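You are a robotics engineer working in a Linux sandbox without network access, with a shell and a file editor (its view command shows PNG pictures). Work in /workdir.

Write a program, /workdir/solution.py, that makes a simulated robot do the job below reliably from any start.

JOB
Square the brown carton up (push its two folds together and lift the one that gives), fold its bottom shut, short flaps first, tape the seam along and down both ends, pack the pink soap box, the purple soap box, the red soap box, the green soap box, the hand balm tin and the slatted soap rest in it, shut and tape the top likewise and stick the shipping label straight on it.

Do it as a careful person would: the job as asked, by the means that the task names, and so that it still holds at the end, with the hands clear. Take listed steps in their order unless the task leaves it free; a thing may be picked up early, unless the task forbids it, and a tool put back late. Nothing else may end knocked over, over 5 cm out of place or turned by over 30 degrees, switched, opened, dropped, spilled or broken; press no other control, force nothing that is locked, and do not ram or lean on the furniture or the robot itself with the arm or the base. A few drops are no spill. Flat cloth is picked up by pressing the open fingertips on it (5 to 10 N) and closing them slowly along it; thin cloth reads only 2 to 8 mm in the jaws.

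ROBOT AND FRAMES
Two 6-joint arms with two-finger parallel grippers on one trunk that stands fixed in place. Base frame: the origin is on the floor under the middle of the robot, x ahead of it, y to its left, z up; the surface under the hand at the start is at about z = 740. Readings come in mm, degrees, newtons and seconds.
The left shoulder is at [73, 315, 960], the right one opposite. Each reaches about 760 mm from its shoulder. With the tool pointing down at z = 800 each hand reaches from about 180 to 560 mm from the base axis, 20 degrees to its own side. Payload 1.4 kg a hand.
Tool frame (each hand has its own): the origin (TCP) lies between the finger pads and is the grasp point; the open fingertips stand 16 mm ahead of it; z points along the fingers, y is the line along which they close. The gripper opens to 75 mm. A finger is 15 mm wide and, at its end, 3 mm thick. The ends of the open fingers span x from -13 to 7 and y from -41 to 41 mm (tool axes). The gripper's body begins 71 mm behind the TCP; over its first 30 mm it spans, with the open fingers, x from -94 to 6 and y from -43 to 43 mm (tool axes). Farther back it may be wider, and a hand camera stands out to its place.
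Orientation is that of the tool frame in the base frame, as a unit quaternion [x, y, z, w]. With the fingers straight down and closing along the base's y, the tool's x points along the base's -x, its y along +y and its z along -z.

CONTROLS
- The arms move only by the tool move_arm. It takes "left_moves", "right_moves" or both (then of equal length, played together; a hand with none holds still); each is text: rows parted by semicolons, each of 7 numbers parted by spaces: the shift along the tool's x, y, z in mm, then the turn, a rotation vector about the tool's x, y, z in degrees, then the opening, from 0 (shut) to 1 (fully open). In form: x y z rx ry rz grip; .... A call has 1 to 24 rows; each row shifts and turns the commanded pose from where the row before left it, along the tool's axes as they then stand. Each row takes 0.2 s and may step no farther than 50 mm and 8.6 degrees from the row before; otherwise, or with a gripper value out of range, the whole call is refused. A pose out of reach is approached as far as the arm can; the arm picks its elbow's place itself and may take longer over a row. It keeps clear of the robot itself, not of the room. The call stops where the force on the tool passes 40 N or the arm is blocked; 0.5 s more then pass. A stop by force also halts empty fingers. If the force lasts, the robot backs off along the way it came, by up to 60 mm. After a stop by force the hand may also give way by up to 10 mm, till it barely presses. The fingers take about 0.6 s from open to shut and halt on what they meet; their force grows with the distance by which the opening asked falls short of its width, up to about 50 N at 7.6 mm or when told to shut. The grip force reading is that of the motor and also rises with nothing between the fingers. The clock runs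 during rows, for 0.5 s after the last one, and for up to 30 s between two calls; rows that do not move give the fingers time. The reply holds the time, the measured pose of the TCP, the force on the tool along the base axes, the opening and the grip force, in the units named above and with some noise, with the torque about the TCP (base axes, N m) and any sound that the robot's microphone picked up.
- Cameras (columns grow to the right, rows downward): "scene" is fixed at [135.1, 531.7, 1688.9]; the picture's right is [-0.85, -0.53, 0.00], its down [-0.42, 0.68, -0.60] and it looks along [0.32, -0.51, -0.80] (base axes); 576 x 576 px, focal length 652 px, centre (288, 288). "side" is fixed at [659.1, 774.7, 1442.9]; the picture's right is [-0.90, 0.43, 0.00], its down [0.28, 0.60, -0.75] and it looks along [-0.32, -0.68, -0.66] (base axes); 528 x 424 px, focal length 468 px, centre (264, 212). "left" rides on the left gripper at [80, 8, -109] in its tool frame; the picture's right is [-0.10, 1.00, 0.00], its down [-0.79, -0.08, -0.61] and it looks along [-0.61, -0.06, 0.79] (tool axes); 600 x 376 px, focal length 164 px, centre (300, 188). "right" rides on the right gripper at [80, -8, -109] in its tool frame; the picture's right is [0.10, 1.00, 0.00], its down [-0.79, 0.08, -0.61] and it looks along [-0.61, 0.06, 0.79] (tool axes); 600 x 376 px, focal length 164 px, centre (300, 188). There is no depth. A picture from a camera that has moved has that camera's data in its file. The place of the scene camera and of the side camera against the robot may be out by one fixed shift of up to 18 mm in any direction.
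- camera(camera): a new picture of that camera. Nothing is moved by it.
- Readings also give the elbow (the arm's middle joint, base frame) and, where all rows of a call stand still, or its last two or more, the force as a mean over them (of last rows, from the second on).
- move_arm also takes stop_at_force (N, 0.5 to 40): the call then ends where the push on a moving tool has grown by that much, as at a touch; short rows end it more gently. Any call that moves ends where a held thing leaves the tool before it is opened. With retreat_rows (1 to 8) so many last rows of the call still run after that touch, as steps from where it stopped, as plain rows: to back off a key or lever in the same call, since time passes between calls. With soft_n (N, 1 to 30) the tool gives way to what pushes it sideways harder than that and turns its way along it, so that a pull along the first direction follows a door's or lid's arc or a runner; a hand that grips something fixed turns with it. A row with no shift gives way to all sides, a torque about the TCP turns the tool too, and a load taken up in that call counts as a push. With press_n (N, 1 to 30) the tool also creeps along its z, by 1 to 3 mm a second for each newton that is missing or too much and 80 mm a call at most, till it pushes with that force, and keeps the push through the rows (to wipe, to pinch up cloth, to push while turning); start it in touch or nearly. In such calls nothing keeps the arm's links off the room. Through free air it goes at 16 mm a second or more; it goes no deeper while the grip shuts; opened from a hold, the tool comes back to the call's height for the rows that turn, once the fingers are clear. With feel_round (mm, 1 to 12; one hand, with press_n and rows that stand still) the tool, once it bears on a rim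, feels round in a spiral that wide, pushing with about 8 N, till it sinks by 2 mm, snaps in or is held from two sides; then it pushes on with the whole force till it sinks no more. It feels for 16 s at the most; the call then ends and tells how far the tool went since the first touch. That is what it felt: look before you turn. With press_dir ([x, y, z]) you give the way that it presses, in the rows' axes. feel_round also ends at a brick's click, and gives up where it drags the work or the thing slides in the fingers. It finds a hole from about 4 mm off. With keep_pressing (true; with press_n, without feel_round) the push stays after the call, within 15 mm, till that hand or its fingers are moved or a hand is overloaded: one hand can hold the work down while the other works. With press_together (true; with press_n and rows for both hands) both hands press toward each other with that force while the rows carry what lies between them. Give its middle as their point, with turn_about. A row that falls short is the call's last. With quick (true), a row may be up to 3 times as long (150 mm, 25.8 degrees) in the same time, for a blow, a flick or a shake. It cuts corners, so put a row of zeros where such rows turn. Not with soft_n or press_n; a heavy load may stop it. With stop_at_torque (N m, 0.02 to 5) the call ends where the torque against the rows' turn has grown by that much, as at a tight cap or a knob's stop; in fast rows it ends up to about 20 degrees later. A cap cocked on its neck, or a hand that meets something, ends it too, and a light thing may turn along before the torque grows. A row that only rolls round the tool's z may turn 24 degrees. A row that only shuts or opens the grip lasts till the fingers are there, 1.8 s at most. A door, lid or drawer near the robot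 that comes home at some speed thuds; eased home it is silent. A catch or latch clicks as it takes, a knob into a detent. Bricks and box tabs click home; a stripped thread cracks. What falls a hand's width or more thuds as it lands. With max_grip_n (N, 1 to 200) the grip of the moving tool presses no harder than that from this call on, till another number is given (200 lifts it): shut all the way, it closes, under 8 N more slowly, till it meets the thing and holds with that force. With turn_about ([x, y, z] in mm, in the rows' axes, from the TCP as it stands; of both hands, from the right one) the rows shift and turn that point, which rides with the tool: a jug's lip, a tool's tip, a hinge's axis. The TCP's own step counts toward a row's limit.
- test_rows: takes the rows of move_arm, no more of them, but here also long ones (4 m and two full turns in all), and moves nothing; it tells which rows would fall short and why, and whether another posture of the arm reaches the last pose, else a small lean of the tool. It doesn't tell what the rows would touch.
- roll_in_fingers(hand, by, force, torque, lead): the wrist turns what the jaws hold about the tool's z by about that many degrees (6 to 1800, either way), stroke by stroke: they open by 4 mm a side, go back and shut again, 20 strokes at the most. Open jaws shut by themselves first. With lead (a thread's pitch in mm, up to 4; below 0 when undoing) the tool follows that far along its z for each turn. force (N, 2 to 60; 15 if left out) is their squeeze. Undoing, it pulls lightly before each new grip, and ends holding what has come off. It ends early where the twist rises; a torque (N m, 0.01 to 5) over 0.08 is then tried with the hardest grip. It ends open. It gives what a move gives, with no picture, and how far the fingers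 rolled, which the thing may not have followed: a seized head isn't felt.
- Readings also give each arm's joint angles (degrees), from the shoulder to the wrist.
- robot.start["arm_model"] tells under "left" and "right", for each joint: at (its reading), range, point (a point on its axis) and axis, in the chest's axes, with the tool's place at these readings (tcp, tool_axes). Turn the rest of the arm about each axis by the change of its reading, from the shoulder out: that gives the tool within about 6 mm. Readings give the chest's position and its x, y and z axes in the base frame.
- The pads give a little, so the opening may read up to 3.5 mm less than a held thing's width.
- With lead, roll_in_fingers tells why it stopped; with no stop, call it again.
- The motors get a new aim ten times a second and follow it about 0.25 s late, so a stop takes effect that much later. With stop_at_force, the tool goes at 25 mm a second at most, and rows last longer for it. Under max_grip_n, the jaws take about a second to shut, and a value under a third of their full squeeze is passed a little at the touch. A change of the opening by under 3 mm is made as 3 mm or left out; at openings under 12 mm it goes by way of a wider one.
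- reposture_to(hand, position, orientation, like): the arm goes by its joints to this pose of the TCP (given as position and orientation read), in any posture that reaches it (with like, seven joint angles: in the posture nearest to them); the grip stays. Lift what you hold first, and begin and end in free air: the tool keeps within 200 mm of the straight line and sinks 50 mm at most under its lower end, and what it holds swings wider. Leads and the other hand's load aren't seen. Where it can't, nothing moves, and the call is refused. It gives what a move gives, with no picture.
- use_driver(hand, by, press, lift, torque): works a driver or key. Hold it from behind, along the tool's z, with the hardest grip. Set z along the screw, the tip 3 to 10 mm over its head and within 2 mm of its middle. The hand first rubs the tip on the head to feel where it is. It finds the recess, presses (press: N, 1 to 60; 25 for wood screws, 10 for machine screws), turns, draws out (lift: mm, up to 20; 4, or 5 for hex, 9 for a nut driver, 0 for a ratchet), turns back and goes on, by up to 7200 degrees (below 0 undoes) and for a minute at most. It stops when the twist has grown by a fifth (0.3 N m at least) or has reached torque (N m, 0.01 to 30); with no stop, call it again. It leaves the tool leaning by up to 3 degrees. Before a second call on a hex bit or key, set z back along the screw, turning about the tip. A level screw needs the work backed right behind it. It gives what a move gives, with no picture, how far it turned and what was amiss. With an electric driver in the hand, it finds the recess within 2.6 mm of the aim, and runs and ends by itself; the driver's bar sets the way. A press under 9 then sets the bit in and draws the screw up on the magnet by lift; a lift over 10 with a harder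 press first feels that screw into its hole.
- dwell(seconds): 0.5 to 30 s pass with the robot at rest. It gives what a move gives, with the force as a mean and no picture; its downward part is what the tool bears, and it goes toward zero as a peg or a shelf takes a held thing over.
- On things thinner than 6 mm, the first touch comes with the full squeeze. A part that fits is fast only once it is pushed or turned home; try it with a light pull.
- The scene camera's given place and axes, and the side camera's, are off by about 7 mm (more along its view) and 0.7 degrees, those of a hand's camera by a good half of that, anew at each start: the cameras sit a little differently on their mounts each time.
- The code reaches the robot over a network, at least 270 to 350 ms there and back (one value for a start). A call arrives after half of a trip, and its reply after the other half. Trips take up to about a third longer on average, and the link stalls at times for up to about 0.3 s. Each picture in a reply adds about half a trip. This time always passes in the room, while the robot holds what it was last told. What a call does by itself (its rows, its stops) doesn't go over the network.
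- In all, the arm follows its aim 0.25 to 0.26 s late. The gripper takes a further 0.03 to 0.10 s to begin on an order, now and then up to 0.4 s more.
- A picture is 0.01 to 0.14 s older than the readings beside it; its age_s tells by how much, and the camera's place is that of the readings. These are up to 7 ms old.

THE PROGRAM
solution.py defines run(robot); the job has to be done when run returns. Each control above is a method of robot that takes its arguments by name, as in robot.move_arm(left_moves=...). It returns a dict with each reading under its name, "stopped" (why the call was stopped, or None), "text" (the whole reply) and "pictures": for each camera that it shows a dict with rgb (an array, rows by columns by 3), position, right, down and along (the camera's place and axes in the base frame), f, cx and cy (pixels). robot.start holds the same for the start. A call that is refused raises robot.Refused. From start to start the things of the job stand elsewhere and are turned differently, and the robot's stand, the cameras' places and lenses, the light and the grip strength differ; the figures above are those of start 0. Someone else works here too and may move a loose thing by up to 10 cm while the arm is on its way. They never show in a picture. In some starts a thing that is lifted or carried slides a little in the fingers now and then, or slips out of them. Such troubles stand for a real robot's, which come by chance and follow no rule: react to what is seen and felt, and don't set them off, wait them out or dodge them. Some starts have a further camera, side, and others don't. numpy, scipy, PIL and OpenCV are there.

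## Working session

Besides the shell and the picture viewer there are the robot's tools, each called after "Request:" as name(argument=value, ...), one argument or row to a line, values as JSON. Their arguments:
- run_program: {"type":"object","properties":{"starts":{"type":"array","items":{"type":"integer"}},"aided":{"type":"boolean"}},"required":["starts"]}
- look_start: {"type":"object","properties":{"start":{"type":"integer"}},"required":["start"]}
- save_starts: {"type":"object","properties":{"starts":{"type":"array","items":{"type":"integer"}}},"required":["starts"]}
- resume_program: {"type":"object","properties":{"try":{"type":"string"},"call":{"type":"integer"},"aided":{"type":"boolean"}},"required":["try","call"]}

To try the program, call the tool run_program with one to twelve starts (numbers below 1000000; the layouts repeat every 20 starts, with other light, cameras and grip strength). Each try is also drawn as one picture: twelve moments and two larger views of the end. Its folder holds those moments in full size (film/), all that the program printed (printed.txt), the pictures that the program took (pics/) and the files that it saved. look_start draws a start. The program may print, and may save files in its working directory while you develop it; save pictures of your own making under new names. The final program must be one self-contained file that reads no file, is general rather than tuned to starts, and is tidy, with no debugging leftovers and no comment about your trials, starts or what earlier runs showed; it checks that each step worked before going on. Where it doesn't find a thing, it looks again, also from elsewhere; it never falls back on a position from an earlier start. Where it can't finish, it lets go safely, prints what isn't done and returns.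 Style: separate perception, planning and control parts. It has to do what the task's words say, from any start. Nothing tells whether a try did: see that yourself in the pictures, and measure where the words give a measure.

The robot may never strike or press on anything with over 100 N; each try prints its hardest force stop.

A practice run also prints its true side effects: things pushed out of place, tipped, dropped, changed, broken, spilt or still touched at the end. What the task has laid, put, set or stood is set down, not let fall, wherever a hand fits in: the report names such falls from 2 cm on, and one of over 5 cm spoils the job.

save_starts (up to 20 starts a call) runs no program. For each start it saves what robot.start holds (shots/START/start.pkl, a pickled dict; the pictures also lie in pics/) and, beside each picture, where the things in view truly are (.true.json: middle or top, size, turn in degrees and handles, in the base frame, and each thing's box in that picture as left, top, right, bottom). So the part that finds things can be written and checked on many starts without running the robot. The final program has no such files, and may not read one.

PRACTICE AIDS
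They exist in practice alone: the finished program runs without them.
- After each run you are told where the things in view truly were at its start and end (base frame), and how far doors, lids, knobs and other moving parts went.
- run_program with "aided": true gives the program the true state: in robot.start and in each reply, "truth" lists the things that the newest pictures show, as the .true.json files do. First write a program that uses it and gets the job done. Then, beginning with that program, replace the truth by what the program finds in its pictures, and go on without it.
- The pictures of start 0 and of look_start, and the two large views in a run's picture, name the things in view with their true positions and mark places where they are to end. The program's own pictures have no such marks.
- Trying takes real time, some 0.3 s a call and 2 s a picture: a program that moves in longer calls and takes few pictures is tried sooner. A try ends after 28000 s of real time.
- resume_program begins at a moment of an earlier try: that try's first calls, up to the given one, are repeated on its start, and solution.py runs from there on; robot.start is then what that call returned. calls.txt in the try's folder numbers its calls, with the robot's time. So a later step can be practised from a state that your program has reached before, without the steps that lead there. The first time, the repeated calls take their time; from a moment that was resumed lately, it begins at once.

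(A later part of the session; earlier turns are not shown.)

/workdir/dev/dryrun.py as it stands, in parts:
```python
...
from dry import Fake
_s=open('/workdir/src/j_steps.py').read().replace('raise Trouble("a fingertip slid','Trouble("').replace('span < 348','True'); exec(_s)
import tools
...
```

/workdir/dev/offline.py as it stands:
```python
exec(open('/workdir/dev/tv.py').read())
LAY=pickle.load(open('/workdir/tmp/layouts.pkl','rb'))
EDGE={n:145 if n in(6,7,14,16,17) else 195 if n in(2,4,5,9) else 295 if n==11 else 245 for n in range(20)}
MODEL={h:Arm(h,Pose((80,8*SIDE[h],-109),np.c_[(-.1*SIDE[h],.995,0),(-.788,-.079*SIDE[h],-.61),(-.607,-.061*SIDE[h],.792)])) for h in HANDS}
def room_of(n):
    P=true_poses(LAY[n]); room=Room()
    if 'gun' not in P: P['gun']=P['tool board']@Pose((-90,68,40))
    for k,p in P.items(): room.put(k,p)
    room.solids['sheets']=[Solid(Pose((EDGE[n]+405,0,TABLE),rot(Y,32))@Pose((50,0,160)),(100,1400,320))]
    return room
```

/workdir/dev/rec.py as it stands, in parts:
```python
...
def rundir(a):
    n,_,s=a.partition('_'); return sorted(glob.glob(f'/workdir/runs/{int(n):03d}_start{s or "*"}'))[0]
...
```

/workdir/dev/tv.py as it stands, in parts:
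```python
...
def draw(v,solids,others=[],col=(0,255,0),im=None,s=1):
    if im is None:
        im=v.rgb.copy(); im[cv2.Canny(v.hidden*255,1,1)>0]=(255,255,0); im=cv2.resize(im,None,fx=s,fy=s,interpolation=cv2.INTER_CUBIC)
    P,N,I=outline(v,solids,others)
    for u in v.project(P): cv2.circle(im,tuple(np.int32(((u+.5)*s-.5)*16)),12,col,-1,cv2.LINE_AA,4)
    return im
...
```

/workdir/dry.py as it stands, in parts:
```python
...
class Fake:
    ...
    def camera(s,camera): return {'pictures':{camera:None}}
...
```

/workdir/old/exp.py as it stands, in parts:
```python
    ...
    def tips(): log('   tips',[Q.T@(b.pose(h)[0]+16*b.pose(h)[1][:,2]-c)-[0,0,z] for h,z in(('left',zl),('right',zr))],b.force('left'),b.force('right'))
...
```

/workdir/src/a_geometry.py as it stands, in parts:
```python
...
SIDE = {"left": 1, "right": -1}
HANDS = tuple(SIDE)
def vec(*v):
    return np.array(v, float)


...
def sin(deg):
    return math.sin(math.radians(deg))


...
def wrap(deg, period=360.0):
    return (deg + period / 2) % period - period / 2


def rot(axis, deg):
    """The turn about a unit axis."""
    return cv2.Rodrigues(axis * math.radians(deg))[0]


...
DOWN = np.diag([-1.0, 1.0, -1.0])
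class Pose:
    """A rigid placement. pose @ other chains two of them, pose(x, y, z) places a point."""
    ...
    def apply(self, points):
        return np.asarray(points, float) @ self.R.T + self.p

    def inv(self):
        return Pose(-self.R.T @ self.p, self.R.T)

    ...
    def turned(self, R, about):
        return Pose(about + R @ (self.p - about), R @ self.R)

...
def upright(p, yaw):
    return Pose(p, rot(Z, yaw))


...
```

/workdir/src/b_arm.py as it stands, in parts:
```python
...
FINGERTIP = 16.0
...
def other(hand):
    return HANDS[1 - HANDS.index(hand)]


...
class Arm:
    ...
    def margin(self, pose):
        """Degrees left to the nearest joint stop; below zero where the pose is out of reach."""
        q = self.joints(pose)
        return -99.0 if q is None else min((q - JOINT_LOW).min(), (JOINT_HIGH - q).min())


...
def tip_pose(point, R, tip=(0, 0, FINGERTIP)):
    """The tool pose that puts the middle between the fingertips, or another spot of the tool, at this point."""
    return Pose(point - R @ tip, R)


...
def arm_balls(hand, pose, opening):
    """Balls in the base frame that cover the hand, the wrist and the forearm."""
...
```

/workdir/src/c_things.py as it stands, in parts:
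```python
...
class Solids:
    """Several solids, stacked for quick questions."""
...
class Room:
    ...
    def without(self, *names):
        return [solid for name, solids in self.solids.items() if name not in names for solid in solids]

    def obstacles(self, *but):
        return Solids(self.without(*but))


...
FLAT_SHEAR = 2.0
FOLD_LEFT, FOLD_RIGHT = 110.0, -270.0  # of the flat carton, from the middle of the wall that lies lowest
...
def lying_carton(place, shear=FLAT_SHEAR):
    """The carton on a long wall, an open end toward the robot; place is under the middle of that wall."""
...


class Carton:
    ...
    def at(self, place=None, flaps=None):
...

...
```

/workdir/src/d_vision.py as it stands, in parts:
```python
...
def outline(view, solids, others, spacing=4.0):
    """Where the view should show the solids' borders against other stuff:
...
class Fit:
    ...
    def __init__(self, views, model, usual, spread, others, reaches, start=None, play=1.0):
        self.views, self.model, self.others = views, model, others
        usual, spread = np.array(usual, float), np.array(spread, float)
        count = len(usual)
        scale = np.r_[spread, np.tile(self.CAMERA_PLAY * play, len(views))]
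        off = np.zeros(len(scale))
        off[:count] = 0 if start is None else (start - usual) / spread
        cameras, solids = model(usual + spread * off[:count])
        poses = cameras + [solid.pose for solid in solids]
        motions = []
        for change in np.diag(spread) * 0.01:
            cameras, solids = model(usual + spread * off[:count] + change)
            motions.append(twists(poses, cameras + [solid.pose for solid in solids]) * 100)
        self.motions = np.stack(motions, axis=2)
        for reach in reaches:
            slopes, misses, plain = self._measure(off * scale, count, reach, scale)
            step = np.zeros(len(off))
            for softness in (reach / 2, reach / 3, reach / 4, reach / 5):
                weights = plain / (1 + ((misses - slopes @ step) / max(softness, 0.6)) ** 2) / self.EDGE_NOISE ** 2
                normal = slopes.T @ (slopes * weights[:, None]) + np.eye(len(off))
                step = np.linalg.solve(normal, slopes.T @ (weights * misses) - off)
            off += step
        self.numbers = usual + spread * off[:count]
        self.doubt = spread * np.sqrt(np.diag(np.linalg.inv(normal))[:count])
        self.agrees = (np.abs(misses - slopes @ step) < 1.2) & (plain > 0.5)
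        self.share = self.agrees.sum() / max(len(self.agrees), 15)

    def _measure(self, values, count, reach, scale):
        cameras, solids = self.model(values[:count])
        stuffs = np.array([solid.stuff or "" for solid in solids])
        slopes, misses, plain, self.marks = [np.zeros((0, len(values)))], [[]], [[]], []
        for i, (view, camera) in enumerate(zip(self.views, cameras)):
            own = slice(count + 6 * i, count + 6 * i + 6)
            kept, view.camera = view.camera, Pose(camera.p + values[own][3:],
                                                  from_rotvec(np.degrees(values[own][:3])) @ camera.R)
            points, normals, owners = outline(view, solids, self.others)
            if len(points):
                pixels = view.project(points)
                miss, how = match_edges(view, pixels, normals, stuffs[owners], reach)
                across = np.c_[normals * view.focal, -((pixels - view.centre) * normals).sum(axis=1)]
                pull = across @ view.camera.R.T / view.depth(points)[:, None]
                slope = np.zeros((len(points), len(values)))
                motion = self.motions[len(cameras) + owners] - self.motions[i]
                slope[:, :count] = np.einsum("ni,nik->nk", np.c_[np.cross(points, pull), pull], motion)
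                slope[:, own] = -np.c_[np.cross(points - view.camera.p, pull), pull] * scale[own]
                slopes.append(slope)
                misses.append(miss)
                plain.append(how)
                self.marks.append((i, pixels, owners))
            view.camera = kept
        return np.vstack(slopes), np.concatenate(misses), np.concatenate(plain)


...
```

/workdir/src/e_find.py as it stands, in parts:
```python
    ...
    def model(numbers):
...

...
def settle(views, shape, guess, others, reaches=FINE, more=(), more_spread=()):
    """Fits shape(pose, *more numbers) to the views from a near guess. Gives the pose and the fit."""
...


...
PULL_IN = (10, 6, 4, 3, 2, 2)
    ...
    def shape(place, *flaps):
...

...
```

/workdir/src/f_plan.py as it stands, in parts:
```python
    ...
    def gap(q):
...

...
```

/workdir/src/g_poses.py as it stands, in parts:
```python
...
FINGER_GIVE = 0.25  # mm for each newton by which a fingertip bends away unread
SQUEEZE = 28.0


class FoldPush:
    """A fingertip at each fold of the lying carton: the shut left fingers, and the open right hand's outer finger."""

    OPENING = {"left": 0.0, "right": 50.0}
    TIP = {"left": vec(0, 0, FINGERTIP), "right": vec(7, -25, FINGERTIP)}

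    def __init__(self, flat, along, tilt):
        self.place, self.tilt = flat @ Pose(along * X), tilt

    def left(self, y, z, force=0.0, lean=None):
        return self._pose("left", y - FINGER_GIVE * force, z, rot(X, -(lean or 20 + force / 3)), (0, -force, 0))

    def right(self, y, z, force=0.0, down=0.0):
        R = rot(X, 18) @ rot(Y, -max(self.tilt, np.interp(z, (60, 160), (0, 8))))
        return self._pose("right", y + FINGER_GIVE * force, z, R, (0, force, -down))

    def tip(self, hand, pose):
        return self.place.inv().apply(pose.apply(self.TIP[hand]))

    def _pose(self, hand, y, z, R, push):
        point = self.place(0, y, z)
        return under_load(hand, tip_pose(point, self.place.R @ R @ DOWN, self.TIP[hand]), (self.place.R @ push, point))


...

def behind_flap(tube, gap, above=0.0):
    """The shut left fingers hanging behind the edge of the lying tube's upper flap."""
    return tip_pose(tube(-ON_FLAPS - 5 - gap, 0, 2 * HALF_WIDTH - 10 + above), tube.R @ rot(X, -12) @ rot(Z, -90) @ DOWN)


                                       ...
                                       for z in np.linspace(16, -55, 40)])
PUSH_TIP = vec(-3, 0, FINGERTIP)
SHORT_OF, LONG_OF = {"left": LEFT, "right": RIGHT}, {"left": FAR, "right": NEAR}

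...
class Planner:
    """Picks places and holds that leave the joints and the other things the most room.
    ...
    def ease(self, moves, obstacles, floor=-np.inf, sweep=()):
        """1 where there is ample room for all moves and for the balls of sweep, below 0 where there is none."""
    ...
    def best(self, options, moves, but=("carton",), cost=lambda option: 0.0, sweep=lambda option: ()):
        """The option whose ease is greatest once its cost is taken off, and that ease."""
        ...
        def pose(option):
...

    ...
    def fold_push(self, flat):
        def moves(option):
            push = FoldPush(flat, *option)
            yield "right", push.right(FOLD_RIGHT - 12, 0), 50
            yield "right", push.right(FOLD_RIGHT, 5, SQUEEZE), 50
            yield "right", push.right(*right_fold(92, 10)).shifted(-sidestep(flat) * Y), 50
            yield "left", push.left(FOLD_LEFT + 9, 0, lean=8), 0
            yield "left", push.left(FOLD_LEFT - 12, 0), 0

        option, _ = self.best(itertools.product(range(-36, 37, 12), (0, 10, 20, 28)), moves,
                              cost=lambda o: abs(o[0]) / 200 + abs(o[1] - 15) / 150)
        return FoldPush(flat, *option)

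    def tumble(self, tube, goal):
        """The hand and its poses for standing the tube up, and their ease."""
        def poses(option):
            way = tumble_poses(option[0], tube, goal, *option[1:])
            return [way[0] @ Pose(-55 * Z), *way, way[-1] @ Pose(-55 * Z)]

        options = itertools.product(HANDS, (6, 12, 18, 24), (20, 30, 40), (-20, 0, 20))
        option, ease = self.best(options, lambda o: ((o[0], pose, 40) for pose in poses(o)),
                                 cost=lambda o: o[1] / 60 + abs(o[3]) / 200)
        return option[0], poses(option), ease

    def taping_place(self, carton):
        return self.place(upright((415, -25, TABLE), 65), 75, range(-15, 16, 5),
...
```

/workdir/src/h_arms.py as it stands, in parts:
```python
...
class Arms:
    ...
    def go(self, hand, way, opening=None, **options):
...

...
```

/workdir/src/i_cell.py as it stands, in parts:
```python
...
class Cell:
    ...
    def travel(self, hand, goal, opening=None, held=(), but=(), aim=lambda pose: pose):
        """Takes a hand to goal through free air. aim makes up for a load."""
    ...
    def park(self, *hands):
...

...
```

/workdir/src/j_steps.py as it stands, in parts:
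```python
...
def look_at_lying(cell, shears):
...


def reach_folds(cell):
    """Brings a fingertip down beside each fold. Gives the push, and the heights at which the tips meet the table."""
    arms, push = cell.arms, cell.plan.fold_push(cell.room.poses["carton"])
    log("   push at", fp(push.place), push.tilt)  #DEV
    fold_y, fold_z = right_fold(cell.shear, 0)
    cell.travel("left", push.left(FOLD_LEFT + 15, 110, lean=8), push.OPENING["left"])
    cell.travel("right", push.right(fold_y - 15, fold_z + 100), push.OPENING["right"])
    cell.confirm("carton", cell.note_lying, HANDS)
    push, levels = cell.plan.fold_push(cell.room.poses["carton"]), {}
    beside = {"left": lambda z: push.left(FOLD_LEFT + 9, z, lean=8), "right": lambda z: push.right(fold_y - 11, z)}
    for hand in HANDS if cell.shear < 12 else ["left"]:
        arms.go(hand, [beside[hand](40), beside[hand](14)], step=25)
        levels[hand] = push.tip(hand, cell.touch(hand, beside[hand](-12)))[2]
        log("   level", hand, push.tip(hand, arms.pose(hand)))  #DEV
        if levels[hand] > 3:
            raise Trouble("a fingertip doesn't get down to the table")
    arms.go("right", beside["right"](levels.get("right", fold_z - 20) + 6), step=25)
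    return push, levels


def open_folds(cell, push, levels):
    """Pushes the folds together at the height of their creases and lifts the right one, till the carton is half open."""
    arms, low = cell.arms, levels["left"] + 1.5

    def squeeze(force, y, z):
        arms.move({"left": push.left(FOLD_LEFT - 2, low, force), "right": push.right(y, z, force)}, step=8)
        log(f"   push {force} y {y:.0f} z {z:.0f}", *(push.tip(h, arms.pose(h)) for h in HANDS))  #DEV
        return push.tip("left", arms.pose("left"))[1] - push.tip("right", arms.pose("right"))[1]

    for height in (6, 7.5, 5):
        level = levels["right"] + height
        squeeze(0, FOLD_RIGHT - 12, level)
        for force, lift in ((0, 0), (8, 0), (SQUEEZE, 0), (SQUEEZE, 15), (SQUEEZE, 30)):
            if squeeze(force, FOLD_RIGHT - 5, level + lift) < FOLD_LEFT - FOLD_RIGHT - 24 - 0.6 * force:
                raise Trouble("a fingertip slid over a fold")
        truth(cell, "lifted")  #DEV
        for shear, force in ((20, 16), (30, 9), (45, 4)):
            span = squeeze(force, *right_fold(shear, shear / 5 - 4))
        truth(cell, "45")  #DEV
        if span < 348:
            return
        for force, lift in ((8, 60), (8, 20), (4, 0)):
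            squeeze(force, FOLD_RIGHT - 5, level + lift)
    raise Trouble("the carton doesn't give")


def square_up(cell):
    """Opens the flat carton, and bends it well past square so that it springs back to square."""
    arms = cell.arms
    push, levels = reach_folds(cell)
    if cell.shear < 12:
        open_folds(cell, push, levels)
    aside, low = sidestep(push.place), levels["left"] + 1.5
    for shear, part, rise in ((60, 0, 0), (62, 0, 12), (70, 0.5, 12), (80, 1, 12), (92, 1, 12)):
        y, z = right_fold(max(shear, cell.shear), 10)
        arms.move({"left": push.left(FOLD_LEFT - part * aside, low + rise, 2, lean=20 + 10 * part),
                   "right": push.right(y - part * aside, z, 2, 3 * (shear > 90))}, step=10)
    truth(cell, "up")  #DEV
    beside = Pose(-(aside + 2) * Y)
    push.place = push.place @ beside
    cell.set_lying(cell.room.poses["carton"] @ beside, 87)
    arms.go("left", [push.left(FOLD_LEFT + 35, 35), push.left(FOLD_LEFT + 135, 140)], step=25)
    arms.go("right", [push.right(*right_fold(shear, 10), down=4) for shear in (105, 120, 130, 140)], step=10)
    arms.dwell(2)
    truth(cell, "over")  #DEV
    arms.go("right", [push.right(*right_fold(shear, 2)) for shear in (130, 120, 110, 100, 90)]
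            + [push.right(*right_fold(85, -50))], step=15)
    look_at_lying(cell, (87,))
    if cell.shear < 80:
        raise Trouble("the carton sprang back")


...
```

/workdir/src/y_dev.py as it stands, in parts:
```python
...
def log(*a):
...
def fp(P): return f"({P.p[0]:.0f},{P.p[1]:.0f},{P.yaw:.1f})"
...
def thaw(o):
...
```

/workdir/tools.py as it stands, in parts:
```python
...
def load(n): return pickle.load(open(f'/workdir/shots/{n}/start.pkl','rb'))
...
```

```bash
cd /workdir && cat > dev/vw.py <<'E'
"""views saved by a run"""
exec(open('/workdir/dev/rec.py').read().split("if __name__")[0])
def lv(a,*ns):
    """views (and the cell state at the last one) by call numbers"""
    d=rundir(a); V=[]
    for n in ns:
        c=pickle.load(open(glob.glob(f'{d}/v{n:04d}_*.pkl')[0],'rb')); v=object.__new__(View); v.__dict__.update(thaw(c['view'])); v.truth=c['truth']; V.append(v)
    return V,thaw(c['state'])['cell']
def marked(views,fit,s=1.5):
    ims=[cv2.resize(v.rgb,None,fx=s,fy=s,interpolation=cv2.INTER_CUBIC) for v in views]; k=0
    for i,px,_ in fit.marks:
        for u in px: cv2.circle(ims[i],tuple(np.int32(((u+.5)*s-.5)*16)),18,(0,255,0) if fit.agrees[k] else (255,0,255),-1,cv2.LINE_AA,4); k+=1
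    return ims
def save(ims,c=2,name='a'):
    from PIL import Image
    h=max(i.shape[0] for i in ims); w=max(i.shape[1] for i in ims); S=np.zeros((h*-(-len(ims)//c),w*c,3),np.uint8)
    for k,i in enumerate(ims): S[k//c*h:k//c*h+i.shape[0],k%c*w:k%c*w+i.shape[1]]=i
    Image.fromarray(S).save(f'/workdir/tmp/{name}.png')
E
cat > tmp/v1.py <<'E'
exec(open('/workdir/dev/vw.py').read())
V,c=lv('71_4',70,71); O=c['room'].without('table','carton')
p,fit=settle(V,lying_carton,upright((381,13,740),4),O,PULL_IN,(87,),(8,)); print(fp(p),fit.numbers,fit.share)
save([i[:420,150:750] for i in marked(V,fit)])
E
python3 tmp/v1.py; for s in 3 4; do python3 dev/rec.py 71_$s 60 65 | sed 's/  */ /g; s/\[ /[/g'; done
```

```text
(380,13,4.3) [-0.6 -0.2  0.3 85. ] 0.2857142857142857
60 l t129.3 [384. 118.5 4.6] aim+ [1.7 -13.5 8.6] F [-2.6 4.4 -0.9] w 0.0 
60 r t129.3 [399.5 -115.2 155.6] aim+ [-0.8 5.4 2.9] F [-1.2 -4.1 3.8] w 50.2 
61 l t131.0 [384.2 118.2 4.9] aim+ [1.5 -13.2 8.3] F [-0.8 3.7 -1.9] w 0.0 
61 r t131.0 [397.9 -77.8 159.6] aim+ [-0.9 -0.6 -1.4] F [-0.4 -2. 5.9] w 50.4 
63 l t134.0 [381.3 242.6 139.6] aim+ [-0.1 0.4 0.4] F [2.6 1.6 -1.2] w 0.0 
63 r t134.0 [397.3 -77.3 157.5] aim+ [-0.3 -1.1 0.7] F [-1.8 -1.9 1.4] w 49.5 
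64 l t137.7 [381.7 242.3 139.8] aim+ [-0.5 0.7 0.2] F [1.2 0.8 -1.3] w 0.0 
64 r t137.7 [391.2 27.6 94.5] aim+ [1. 0.6 2.7] F [-1.4 -1.8 -0.9] w 49.5 
65 l t140.5 [381.8 242.3 139.9] aim+ [-0.6 0.7 0.1] F [-0.7 0.6 -0.9] w 0.0 
65 r t140.5 [391.2 27.7 94.7] aim+ [1. 0.5 2.5] F [-1.2 -1.5 0. ] w 49.5 
60 l t130.6 [367.2 142.8 3.4] aim+ [2. -18.7 8.7] F [-1.5 6.2 0.1] w 0.0 
60 r t130.6 [382.7 -99.3 164.1] aim+ [-7.9 8.1 -2.9] F [1.3 -3.4 7. ] w 50.0 
61 l t132.2 [366.9 142.8 3.5] aim+ [2.3 -18.7 8.6] F [-0.8 7.1 -0.6] w 0.0 
61 r t132.2 [381. -58.4 171.4] aim+ [-10.5 -2.3 -12.2] F [-5.4 -5.1 17.2] w 49.4 
63 l t135.1 [369. 262.2 139.6] aim+ [0.2 -0.1 0.3] F [0.4 0. -1. ] w 0.0 
63 r t135.1 [380.7 -52.8 172.6] aim+ [-10.2 -8. -13.3] F [-3.2 -2. 13.4] w 49.4 
64 l t138.7 [369.5 262. 140.5] aim+ [-0.3 -0. -0.6] F [-0.9 -0.3 -1.8] w 0.0 
64 r t138.7 [388.6 54.2 120.1] aim+ [-19.7 -9.7 -23. ] F [-4.8 -8.7 24.9] w 49.7 
65 l t141.6 [369.5 262. 140.5] aim+ [-0.3 -0. -0.6] F [-0.5 0.8 -1.1] w 0.0 
65 r t141.6 [388.7 54.3 120.1] aim+ [-19.8 -9.8 -23. ] F [-3.9 -6.6 23.8] w 49.4 
```

View /workdir/tmp/a.png

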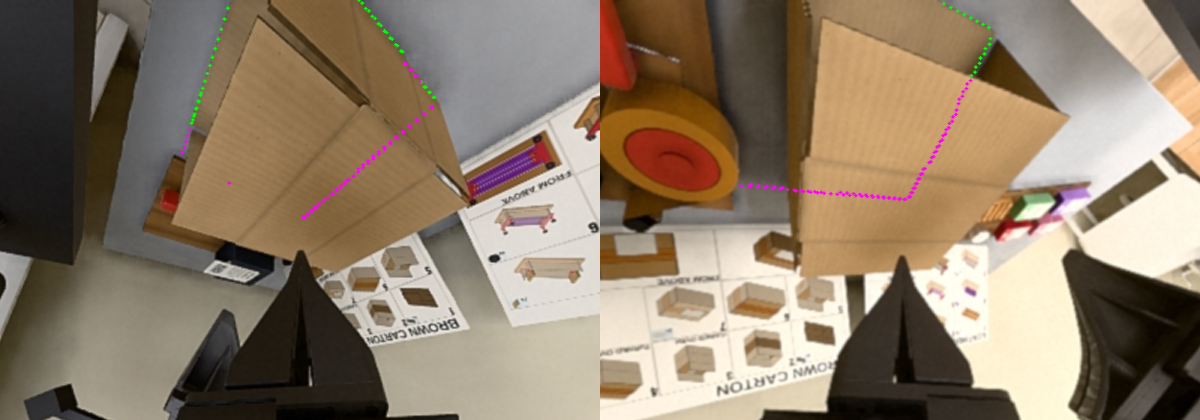

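```bash
cd /workdir && cat >> tmp/v1.py <<'E'
for s in lying_carton(upright((381,13,740),4),87)[::3]: print(s.pose.p,s.size)
P,N,I=outline(V[1],lying_carton(upright((381,13,740),4),87),O); print(np.bincount(I), P[::12])
print(V[1].camera.p, V[1].camera.R[:,2])
save([draw(v,lying_carton(upright((381,13,740),4),87),O) for v in V])
E
python3 tmp/v1.py
```

```text
(380,13,4.3) [-0.6 -0.2  0.3 85. ] 0.2857142857142857
[381.   13.  741.8] [  3.5 223.4 101. ]
[381.6   4.7 904.9] [  3.5 223.4 101. ]
[ 389.1 -102.6  823.2] [  3.5 163.4  93. ]
[373.5 120.3 823.4] [  3.5 163.4  93. ]
[ 0 13  0 15 16 29 22 14 32  9 20] [[ 243.8  104.3  740. ]
 [ 250.1  111.3  743.5]
 [ 349.6  114.4  906.7]
 [ 289.7  105.7  906.7]
 [ 516.5  -53.4  906.7]
 [ 456.   117.3  906.7]
 [ 445.6  -98.3  903.2]
 [ 422.2  -97.7  741.6]
 [ 342.6 -104.2  757.9]
 [ 302.6 -106.3  746.1]
 [ 515.5  -96.9  849.7]
 [ 451.5  -95.9  746.1]
 [ 383.5  118.4  905.1]
 [ 247.2  112.7  832.4]
 [ 263.4  114.8  746.2]]
[ 211.5 -140.9 1079.4] [ 0.8  0.5 -0.4]
```

View /workdir/tmp/a.png

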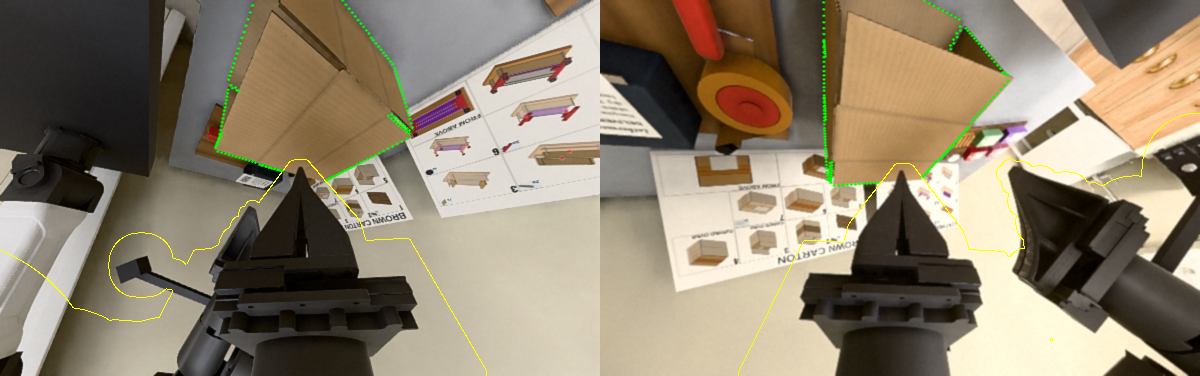

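```bash
cd /workdir && python3 - <<'E'
s=open('src/d_vision.py').read()
s=s.replace("self._measure(off * scale, count, reach, scale)","self._measure(usual + spread * off[:count], off * scale, reach, scale)")
s=s.replace("""    def _measure(self, values, count, reach, scale):
        cameras, solids = self.model(values[:count])
""","""    def _measure(self, numbers, values, reach, scale):
        (cameras, solids), count = self.model(numbers), len(numbers)
""")
open('src/d_vision.py','w').write(s)
s=open('src/g_poses.py').read()
s=s.replace('''    TIP = {"left": vec(0, 0, FINGERTIP), "right": vec(7, -25, FINGERTIP)}

    def __init__(self, flat, along, tilt):
        self.place, self.tilt = flat @ Pose(along * X), tilt
''','''
    def __init__(self, flat, along, tilt):
        self.place, self.tilt = flat @ Pose(along * X), tilt
        self.tips = {"left": vec(0, 0, FINGERTIP), "right": vec(7 if tilt >= 0 else -13, -25, FINGERTIP)}
''').replace("self.TIP[hand]","self.tips[hand]")
s=s.replace("rot(Y, -max(self.tilt, np.interp(z, (60, 160), (0, 8))))","rot(Y, -np.interp(z, (60, 140), (self.tilt, 10)))")
s=s.replace("(0, 10, 20, 28)), moves","(-10, 0, 10, 20, 28)), moves").replace("push.right(FOLD_RIGHT - 12, 0), 50","push.right(FOLD_RIGHT - 9, 0), 50")
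open('src/g_poses.py','w').write(s)
s=open('src/j_steps.py').read()
s=s.replace("push.right(fold_y - 11, z)","push.right(fold_y - 6, z)").replace("squeeze(0, FOLD_RIGHT - 12, level)","squeeze(0, FOLD_RIGHT - 8, level)")
s=s.replace("2, 3 * (shear > 90))}","2, 9 * (shear > 90))}").replace("down=4) for shear in (105, 120, 130, 140)]","down=9) for shear in (105, 120, 130, 136)]")
open('src/j_steps.py','w').write(s)
E
python3 tmp/v1.py | head -1; python3 dev/dryrun.py 17 19 -v | grep "push at\|square_up" | cut -c1-100
```

```text
(380,12,3.5) [-0.5 -0.7 -0.5 88.5] 0.9413680781758957
   push at (288,27,-6.0) 0
17 | square_up m10 g-9to a51 26s | stand_up m6 g27ro a45 34s | fold_shor m8 g99 a1 26s | turn_to_t m
   push at (389,21,8.0) 20
19 | square_up m10 g1to a84 26s | stand_up m3 g22ro a69 21s | fold_shor m7 g99 a-2 26s | turn_to_t m
```

```bash
cd /workdir && cat > tmp/s3.py <<'E'
exec(open('/workdir/dev/offline.py').read())
r=room_of(17); C=r.poses['carton']; C=upright(C.p,wrap(C.yaw,180))
for x in (-42,-36,-24):
  for t in (-10,0,10):
    for yaw in (0,25,45):
      p=FoldPush(C,x,t); P=p.right(FOLD_RIGHT-9,0); pt=P.apply(p.tips['right']); P=P.turned(rot(Z,yaw),pt); B=arm_balls('right',P,50)
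      print(x,t,yaw,{k[:4]:round(Solids(r.solids[k]).gap(B)) for k in('robot','tool board','gun')},round(MODEL['right'].margin(P)),B[0,:3])
E
python3 tmp/s3.py
```

```text
-42 -10 0 {'robo': 5, 'tool': 11, 'gun': -1} 29 [ 144.  -258.8  883.3]
-42 -10 25 {'robo': 5, 'tool': 10, 'gun': 9} 34 [ 156.2 -288.5  883.3]
-42 -10 45 {'robo': 12, 'tool': 10, 'gun': 10} 36 [ 174.4 -306.7  883.3]
-42 0 0 {'robo': -9, 'tool': -1, 'gun': -2} 23 [ 140.8 -253.9  869.5]
-42 0 25 {'robo': -9, 'tool': -2, 'gun': 7} 29 [ 151.3 -285.4  869.5]
-42 0 45 {'robo': -1, 'tool': -1, 'gun': 14} 31 [ 168.7 -305.5  869.5]
-42 10 0 {'robo': -23, 'tool': 3, 'gun': -2} 13 [ 120.3 -247.1  855.2]
-42 10 25 {'robo': -23, 'tool': 2, 'gun': 10} 18 [ 129.8 -287.9  855.2]
-42 10 45 {'robo': -23, 'tool': 2, 'gun': 9} 22 [ 149.4 -315.2  855.2]
-36 -10 0 {'robo': 5, 'tool': 9, 'gun': -1} 30 [ 150.  -259.4  883.3]
-36 -10 25 {'robo': 7, 'tool': 6, 'gun': 5} 35 [ 162.2 -289.1  883.3]
-36 -10 45 {'robo': 17, 'tool': 4, 'gun': 8} 37 [ 180.4 -307.4  883.3]
-36 0 0 {'robo': -9, 'tool': -3, 'gun': -2} 25 [ 146.8 -254.6  869.5]
-36 0 25 {'robo': -8, 'tool': -3, 'gun': 5} 30 [ 157.3 -286.   869.5]
-36 0 45 {'robo': 4, 'tool': -3, 'gun': 14} 33 [ 174.7 -306.2  869.5]
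-36 10 0 {'robo': -23, 'tool': -1, 'gun': -3} 14 [ 126.3 -247.8  855.2]
-36 10 25 {'robo': -23, 'tool': 0, 'gun': 5} 20 [ 135.8 -288.5  855.2]
-36 10 45 {'robo': -19, 'tool': 0, 'gun': 7} 24 [ 155.4 -315.8  855.2]
-24 -10 0 {'robo': 7, 'tool': -2, 'gun': -1} 33 [ 161.9 -260.7  883.3]
-24 -10 25 {'robo': 12, 'tool': -3, 'gun': 1} 38 [ 174.1 -290.4  883.3]
-24 -10 45 {'robo': 26, 'tool': -3, 'gun': 8} 40 [ 192.3 -308.6  883.3]
-24 0 0 {'robo': -8, 'tool': -5, 'gun': -3} 28 [ 158.7 -255.8  869.5]
-24 0 25 {'robo': -1, 'tool': -5, 'gun': 5} 33 [ 169.2 -287.3  869.5]
-24 0 45 {'robo': 15, 'tool': -4, 'gun': 15} 36 [ 186.6 -307.4  869.5]
-24 10 0 {'robo': -23, 'tool': -8, 'gun': -2} 17 [ 138.2 -249.   855.2]
-24 10 25 {'robo': -23, 'tool': -6, 'gun': 0} 23 [ 147.7 -289.8  855.2]
-24 10 45 {'robo': -7, 'tool': -4, 'gun': 7} 27 [ 167.3 -317.1  855.2]
```

```bash
cd /workdir && python3 - <<'E'
s=open('src/g_poses.py').read()
s=s.replace('''        self.tips = {"left": vec(0, 0, FINGERTIP), "right": vec(7 if tilt >= 0 else -13, -25, FINGERTIP)}
''','').replace("self.tips[hand]","self.TIP[hand]").replace('''"right": 50.0}
''','''"right": 50.0}
    TIP = {"left": vec(0, 0, FINGERTIP), "right": vec(7, -25, FINGERTIP)}
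''').replace("(-10, 0, 10, 20, 28)), moves","(0, 10, 20, 28)), moves")
s=s.replace('''def behind_flap(''','''def beside_flat(flat, hand, along, turn, gap, z=5.0):
    """The shut fingers standing beside the flat carton, on this hand's side."""
    y = (FOLD_LEFT if hand == "left" else FOLD_RIGHT) + SIDE[hand] * (gap + 3 + 10 * sin(turn))
    return tip_pose(flat(along, y, z), flat.R @ rot(Z, -SIDE[hand] * turn) @ DOWN, PUSH_TIP)


def behind_flap(''')
s=s.replace('''        option, _ = self.best(itertools.product(range(-36''','''        option, ease = self.best(itertools.product(range(-36''').replace('''moves,
                              cost=lambda o: abs(o[0]) / 200 + abs(o[1] - 15) / 150)
        return FoldPush(flat, *option)
''','''moves,
                                 cost=lambda o: abs(o[0]) / 200 + abs(o[1] - 15) / 150)
        return FoldPush(flat, *option), ease

    def nudge(self, flat, by):
        """The hand and its poses that shift the flat carton sideways, to where its folds are easier to get at."""
        hand = max(HANDS, key=lambda hand: self.fold_push(flat @ Pose(-SIDE[hand] * by * Y))[1])

        def poses(option):
            return [beside_flat(flat, hand, *option, gap, z) for gap, z in ((5, 70), (5, 5), (-by, 5), (5 - by, 70))]

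        option, _ = self.best(itertools.product(range(-100, 101, 10), (0, 45, 90)),
                              lambda o: ((hand, pose, 0) for pose in poses(o)), cost=lambda o: abs(o[0]) / 150)
        return hand, poses(option)
''')
s=s.replace('PUSH_TIP = vec(-3, 0, FINGERTIP)\n','').replace('SQUEEZE = 28.0\n','SQUEEZE = 28.0\nPUSH_TIP = vec(-3, 0, FINGERTIP)\n')
open('src/g_poses.py','w').write(s)
s=open('src/j_steps.py').read()
s=s.replace('''def reach_folds(cell):''','''def make_room_at_folds(cell):
    for _ in range(3):
        flat = cell.room.poses["carton"]
        if cell.plan.fold_push(flat)[1] > 0.1:
            return
        hand, way = cell.plan.nudge(flat, 25)
        log("   nudge", hand, way[1].p, way[1].yaw)  #DEV
        cell.park(other(hand))
        cell.travel(hand, way[0], 0)
        cell.arms.go(hand, way[1:], step=12)
        look_at_lying(cell, (FLAT_SHEAR,))


def reach_folds(cell):''')
s=s.replace('arms, push = cell.arms, cell.plan.fold_push(cell.room.poses["carton"])','arms, push = cell.arms, cell.plan.fold_push(cell.room.poses["carton"])[0]').replace('cell.plan.fold_push(cell.room.poses["carton"]), {}','cell.plan.fold_push(cell.room.poses["carton"])[0], {}')
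s=s.replace('''    push, levels = reach_folds(cell)
''','''    if cell.shear < 12:
        make_room_at_folds(cell)
    push, levels = reach_folds(cell)
''')
open('src/j_steps.py','w').write(s)
E
cat > tmp/s3.py <<'E'
exec(open('/workdir/dev/offline.py').read())
for n in range(20):
    r=room_of(n); C=r.poses['carton']; C=upright(C.p,wrap(C.yaw,180)); pl=Planner(MODEL,r); p,e=pl.fold_push(C); print(n,round(e,2),end='; ')
    if e<.15: h,w=pl.nudge(C,25); print(h,C.inv().apply(w[1].p),w[1].yaw,pl.ease([(h,P,0) for P in w],r.obstacles('table','carton')),pl.fold_push(C@Pose(25*Y))[1])
E
python3 tmp/s3.py; ./mk
```

```text
0 0.49; 1 0.99; 2 1.0; 3 0.69; 4 0.98; 5 0.33; 6 0.94; 7 0.43; 8 0.96; 9 0.97; 10 0.69; 11 1.0; 12 1.0; 13 0.94; 14 0.16; 15 0.9; 16 0.89; 17 -0.27; right [ -40. -291.   21.] -96.00000000000001 0.6400636648369504 0.4053367768195118
18 1.0; 19 0.06; right [  -3. -278.   21.] -172.0 0.35893257597577577 0.45133153783479474
```

```bash
cd /workdir && for r in 057 058 059 061; do echo "--$r"; awk '/^def run/{buf=""} {buf=buf"\n"$0} END{print buf}' runs/${r}_start3/solution.py | cut -c1-260; done; ./lg 58 | cut -c1-150 | grep -v "^ \[" | head -30
```

```text
--057

def run(robot):
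    b=DevArms(robot); b.verbose=False
    W=upright((426.9,-26.6,740),65.4); hz=104.5; V=W@upright((0,0,0),-90); boxes=[carton_box(W,185)]
    R=lambda h,a:V.R@rot(Y,-(h=='left')*np.interp(a,(20,80),(20,10)))@rot(X,-SIDE[h]*np.interp(a,(30,65),(29,45)))@rot(Z,-SIDE[h]*90)@DOWN
    T=lambda h,a,**k:flap_touch(V,SIDE[h],81.7,hz,a,R(h,a),r=64,**k)
    for h in HANDS: travel(b,h,T(h,15,gap=40).shifted(Z*15),boxes,50)
    b.move({h:T(h,15,gap=10) for h in HANDS})
    press_pair(b,T,(25,35,45,57,70,83,94),V.R[:,0],lambda h:flap_angle(V,h,81.7,hz,b.pose(h)),first=15)
    b.dwell(8); log(b.force('left'),b.force('right'))
    b.move({h:[T(h,a) for a in (75,55,40)]+[T(h,30,gap=35)] for h in HANDS},step=25); C=b.carton('c'); W=stand(C) if C else W
    G1=upright((353,-284,780),-85); top=108; boxes=[carton_box(W,165)]
    b.go('left',b.aim['left'].shifted(vec(-20,50,60)))
    travel(b,'right',(G1@FLIP).shifted(Z*90),boxes,65); b.go('right',G1@FLIP,step=20); b.grip('right',0)
    b.go('right',[gun_aim(G1.shifted(Z*z),FLIP) for z in (0,30,110)],step=25)
    up=gun_at(W,-140,top-20,10,x=-190); mid=G1.shifted(Z*170).toward(up,.4)
    b.go('right',[gun_aim(G,FLIP) for G in (G1.shifted(Z*170),mid,up)],step=30)
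    b.go('left',hold_both(W,top+90),68)
    b.go('left',[hold_both(W,top+50),hold_both(W,top+25,10),hold_both(W,top,18)],step=10); b.carton('h')
    b.go('left',hold_both(W,top,24),35); b.grip('left',35)
    b.go('right',[gun_aim(G,FLIP) for G in (gun_at(W,-155,top-55,5,x=-130),gun_at(W,-155,top-48,0))],step=30); C=b.carton('g3'); log('read',roller(b,W),gun_true(b,stand(C) if C else W))
--058

def run(robot):
    b=DevArms(robot); b.verbose=False; restore(b,57); b.opening={'left':35,'right':0}
    W=upright((426.9,-26.5,740),65.4); top=108
    def GA(y,z,lam,fy=0,fz=0,x=0):
        G=gun_at(W,y,z+7,lam,x); return gun_aim(G,FLIP,(W.R@vec(0,fy,fz),G.apply(ROLLER)))
    def st(n,*more):
        b.picture('scene',n); log(f'[{b.n}]',n,'read',roller(b,W),'F',W.R.T@b.force('right'),gun_true(b,W),b.all.get('brown carton',{}).get('centre'))
        for c in more: b.picture(c,n+c[0])
    st('t0','left')
    b.go('right',GA(-127.5,top-55,0),step=8); st('t1')
    b.go('right',GA(-127.5,top-55,0,6.5),step=8); st('t2')
    b.go('right',[GA(-127.5,top-15,0,5,2),GA(-127.5,top-3,0,2.5,2)],step=8); st('t3')
    b.go('right',[GA(-126,top+8,0,1.2,2),GA(-120,top+18,0,1,2)],step=8); st('t4')
    b.go('right',[GA(-112,top+16,0,1,0),GA(-105,top+14,0,1.5,-5)],step=8); st('t5','left')
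    b.go('right',GA(-30,top+14,3,1.5,-8),step=10); st('t6','left')
    b.go('left',[hold_both(W,top),hold_both(W,top+30)],step=15)
    b.go('left',[hold_side(W,top+30,y=30)],0); b.go('left',[hold_side(W,top,y=30),hold_side(W,top,22,y=30)],step=10); st('t7')
    b.go('right',GA(100,top+14,42,1.5,-8),step=12); st('t8')
    b.go('right',[GA(125,top+14,42,1.5,-5)],step=8); st('t9')
    b.go('right',[GA(145,top+10,42,1,-3)],step=8); st('ta')
    b.go('right',[GA(150,top-10,44,0,-2)],step=8); st('tb')
    b.go('right',GA(140,top-20,45,-4,-2),step=8); st('tc')
    b.go('right',GA(140,top-45,46,-5,-2),step=8); st('td')
    b.go('right',GA(140,top-70,46,-5,-2),step=8); st('te','side')
    b.go('right',GA(138,top-60,46,-4),step=8); b.go('right',GA(138,top-60,34,-4),step=8,turn=4); st('tf')
    b.go('right',[GA(175,top-55,25),GA(170,top+10,10,x=-190)]); st('tg')
    b.go('left',[hold_side(W,top,y=30),hold_side(W,top+60,y=30,),hold_side(W,top+60,y=30).shifted(vec(-80,120,40))]); b.picture('left','l0')
    G1=upright((354,-282,780),-85)
    up=gun_at(W,0,top+20,0,x=-230); mid=G1.shifted(Z*170).toward(up,.4)
    b.go('right',[gun_aim(G,FLIP) for G in (up,mid,G1.shifted(Z*170))],step=30)
    lay_gun(b,G1,FLIP); t=gun_truth(b,name='g1'); b.picture('right','g1r')
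    b.go('right',tip_pose(vec(330,-260,1000),rot(Y,-15)@DOWN)); C=b.carton('a',more=('side',)); gun_truth(b,name='g2')
--059

def run(robot):
    b=DevArms(robot); b.verbose=False; restore(b,57); b.opening={'left':35,'right':0}
    W=upright((426.9,-26.5,740),65.4); top=108
    def GA(y,z,lam,fy=0,fz=0,x=0):
        G=gun_at(W,y,z+7,lam,x); return gun_aim(G,FLIP,(W.R@vec(0,fy,fz),G.apply(ROLLER)))
    def st(n,*more):
        b.picture('scene',n); log(f'[{b.n}]',n,'read',roller(b,W),'F',W.R.T@b.force('right'),gun_true(b,W)[:32])
        for c in more: b.picture(c,n+c[0])
    b.go('right',GA(-150,top-42,0),step=8); b.go('right',GA(-127.5,top-42,0),step=8); st('t1')
    b.go('right',GA(-127.5,top-42,0,6.5),step=8); st('t2')
    for d in (38,33,28,23): b.go('right',GA(-127.5,top-d,0,6,2),step=8); log(d,roller(b,W))
    b.go('right',[GA(-127.5,top-15,0,5,2),GA(-127.5,top-3,0,2.5,2)],step=8); st('t3')
    b.go('right',[GA(-126,top+8,0,1.2,2),GA(-120,top+18,0,1,2)],step=8)
    b.go('right',[GA(-112,top+16,0,1,0),GA(-105,top+14,0,1.5,-5)],step=8)
    b.go('right',GA(-30,top+14,3,1.5,-8),step=10)
    b.go('left',[hold_both(W,top),hold_both(W,top+30)],step=15)
    b.go('left',[hold_side(W,top+30,y=30)],0); b.go('left',[hold_side(W,top,y=30),hold_side(W,top,22,y=30)],step=10)
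    b.go('right',GA(100,top+14,42,1.5,-8),step=12); st('t8')
    b.go('right',[GA(125,top+14,42,1.5,-5)],step=8); st('t9')
    b.go('right',[GA(140,top+10,42,1,-3)],step=8); st('ta')
    b.go('right',[GA(143,top-10,44,0,-2)],step=8); st('tb')
    b.go('right',GA(140,top-20,45,-4,-2),step=8); st('tc')
    for d in (30,38,44,50): b.go('right',GA(140,top-d,46,-5,-2),step=8); st(f'd{d}')
    b.go('right',GA(138,top-46,34,-4),step=8,turn=4); st('tf')
    b.go('right',[GA(175,top-45,25),GA(170,top+10,10,x=-190)]); st('tg')
    b.go('left',[hold_side(W,top,y=30),hold_side(W,top+60,y=30,),hold_side(W,top+60,y=30).shifted(vec(-80,120,40))]); b.picture('left','l0')
    G1=upright((354,-282,780),-85)
    up=gun_at(W,0,top+20,0,x=-230); mid=G1.shifted(Z*170).toward(up,.4)
    b.go('right',[gun_aim(G,FLIP) for G in (up,mid,G1.shifted(Z*170))],step=30)
    lay_gun(b,G1,FLIP); t=gun_truth(b,name='g1')
    G=upright(t['handles'][0],t['yaw']) if t else G1
    take=(G@NAT).shifted(Z*110); log(joints_for('right',take),joints_for('right',b.aim['right']))
    b.go('right',tip_pose(vec(330,-260,1000),rot(Y,-15)@DOWN)); C=b.carton('a',more=('side',))
    travel(b,'right',take,[carton_box(W,110)],65); b.picture('right','n0'); b.go('right',G@NAT,step=20); b.grip('right',0)
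    G0=upright((403,-332,780),-5)
    b.go('right',[gun_aim(G.shifted(Z*z),NAT) for z in (0,30,110)],step=25)
    b.go('right',[gun_aim(G.toward(G0,t).shifted(Z*110),NAT) for t in (.33,.66,1)],step=25)
    lay_gun(b,G0,NAT); gun_truth(b,name='g0'); b.picture('right','n1')
    b.go('right',tip_pose(vec(380,-440,950),rot(Y,-30)@DOWN)); b.picture('right','n2'); b.picture('scene','n3'); log(b.all.get('shipping label'),b.all.get('label feeder'))
--061

def run(robot):
    b=DevArms(robot); b.verbose=False; restore(b,60); b.opening={'left':0,'right':0}
    W=upright((429.5,-23.5,740),65.9); top=108
    M=upright((436,-39,848),46); boxes=[carton_box(W,110)]
    def st(n,*more):
        b.picture('scene',n); t=b.truth.get('shipping label',{}); log(f'[{b.n}]',n,'F',b.force('left'),b.force('right'),b.width('right'),[t.get(k) for k in('centre','yaw','tilt','foot_top_z')])
        for c in more: b.picture(c,n+c[0])
    def P(u,z,F=0,v=0):
        R=rot(Z,-60)@rot(Y,-25)@DOWN; p=M(u,v,z)
        return under_load('left',Pose(p-R@vec(7,0,16),R),(-F*Z,p))
    travel(b,'left',P(35,50),boxes,0); b.go('left',[P(35,0),P(35,0,8)],step=10); st('a','right')
    b.grip('right',14); st('b','right')
    A=b.aim['right']
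    b.go('right',A.shifted(M.R@vec(-15,0,3)),step=5); st('c','right')
    b.go('right',A.shifted(M.R@vec(-40,0,10)),step=5); st('d','right')
    b.go('right',A.shifted(M.R@vec(-90,0,50)),step=20); st('e','right')
    b.go('left',[P(35,0),P(35,30)],step=15); st('f','left','right')
    b.go('left',[P(0,30),P(0,0),P(0,0,8),P(0,0),P(0,20),P(-40,20),P(-40,0),P(-40,0,8),P(-40,0),P(-40,60)],step=15); st('g','left','right')
#### 058_start3
[1] t0 read [-0 -155.9 63.7] F [-1.1 2.4 -4.3] true roller [1.1 -153.3 54.9] blade [-180.9 81.2] roll [-208.9 160.5] lam -1 (read 0) [461.0, 48.0, 792
[4] t1 read [0.3 -127.8 61.1] F [1.9 -3.7 -3.8] true roller [-0.6 -128.6 51.9] blade [-156.3 78.2] roll [-184.3 157.5] lam -1 (read 0) [461.0, 48.0, 7
 TEXT[5] ['heard: rip']
[6] t2 read [1 -120.4 61.7] F [-0.8 -5.4 -3.5] true roller [-1.4 -128.1 52.8] blade [-155.7 79.2] roll [-183.6 158.6] lam -1 (read -1) [461.0, 48.0, 7
 TEXT[7] ['heard: snap, rip']
[8] t3 read [1.8 -120.3 119.1] F [-1.8 0.7 -3.9] true roller [0.8 -124.1 110.4] blade [-152.1 136.4] roll [-181.2 215.3] lam -2 (read -1) [461.0, 48.0
[10] t4 read [2.4 -111.4 139.5] F [1.2 -1.9 -4.1] true roller [2.4 -113.3 130.6] blade [-141.4 156.4] roll [-170.8 235.2] lam -2 (read -1) [461.0, 48.
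 TEXT[11] ['heard: rip']
[12] t5 read [-4.6 -90.4 127.3] F [-0.3 -0.3 1 ] true roller [-6.3 -93 119.6] blade [-121.6 144.8] roll [-152.6 223 ] lam -4 (read -2) [461.0, 48.0, 7
 TEXT[14] ['heard: rip']
[15] t6 read [-1 -20.8 127.8] F [1.1 -2.9 3.5] true roller [-3.7 -27.4 119.3] blade [-53.8 147 ] roll [-77.9 227.5] lam 1 (read 1) [461.0, 48.0, 792.0
[20] t7 read [-1.1 -19.4 127.8] F [0.6 -0.5 4.7] true roller [-3.9 -24.8 119.6] blade [-51.4 147 ] roll [-76.3 227.3] lam 1 (read 1) [461.0, 48.0, 792
 TEXT[21] ['heard: rip, rip, rip, rip']
[22] t8 read [1.3 108.5 126.3] F [-0.1 0.2 5.4] true roller [-2 88.1 119.2] blade [87.5 157.3] roll [124.5 232.9] lam 44 (read 41) [461.0, 48.0, 792.0
 TEXT[23] ['heard: rip']
[24] t9 read [-1.1 142.9 117.6] F [-3.1 -0.3 -4.9] true roller [-9.6 126.6 103.7] blade [124.1 141.8] roll [157.4 219 ] lam 41 (read 38) [461.0, 48.0,
[26] ta read [-3.4 160 112.2] F [2.3 0.6 -2.7] true roller [-7.7 139 103.5] blade [137.6 141.6] roll [173.1 217.8] lam 43 (read 39) [461.0, 48.0, 792.
[28] tb read [-4.1 155.6 97.7] F [-0.6 -1.1 -2.9] true roller [-8.3 134.6 90.5] blade [135.6 128.7] roll [176 202.5] lam 47 (read 43) [461.0, 48.0, 79
 TEXT[29] ['heard: rip']
[30] tc read [-4 143.9 88.9] F [-2 3.2 -4.3] true roller [-4.9 127 81.2] blade [128.6 119.4] roll [169.7 192.7] lam 47 (read 44) [461.0, 48.0, 792.0]
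 TEXT[31] ['heard: rip']
[32] td read [-3.6 144.8 65 ] F [-1 4.4 -1.6] true roller [-5 127.7 57.5] blade [129.5 95.7] roll [171.4 168.6] lam 48 (read 45) [461.0, 48.0, 792.0]
 TEXT[33] ['heard: snap, rip']
[34] te read [-3.1 144.7 39 ] F [0.3 6 -1.3] true roller [-4.9 127.7 31.5] blade [129.5 69.7] roll [171.4 142.6] lam 48 (read 45) [461.0, 48.0, 792.0]
 TEXT[36] ['heard: rip']
 TEXT[37] ['heard: snap']
[38] tf read [7.3 144 59.5] F [1.2 7 -3.4] true roller [1.8 129.4 48.3] blade [123.4 86 ] roll [149.2 166.1] lam 36 (read 33) [461.0, 48.0, 792.0]
[40] tg read [-188.5 169.9 126.4] F [0.9 0.9 -6.7] true roller [-193.9 162.1 115 ] blade [140.1 146.2] roll [128.1 229.4] lam 10 (read 10) [461.0, 48.
 gun {'centre': [381.0, -374.0, 780.0], 'yaw': -84.0, 'tilt': 0, 'handles': [[353.0, -283.0, 780.0]]}
```

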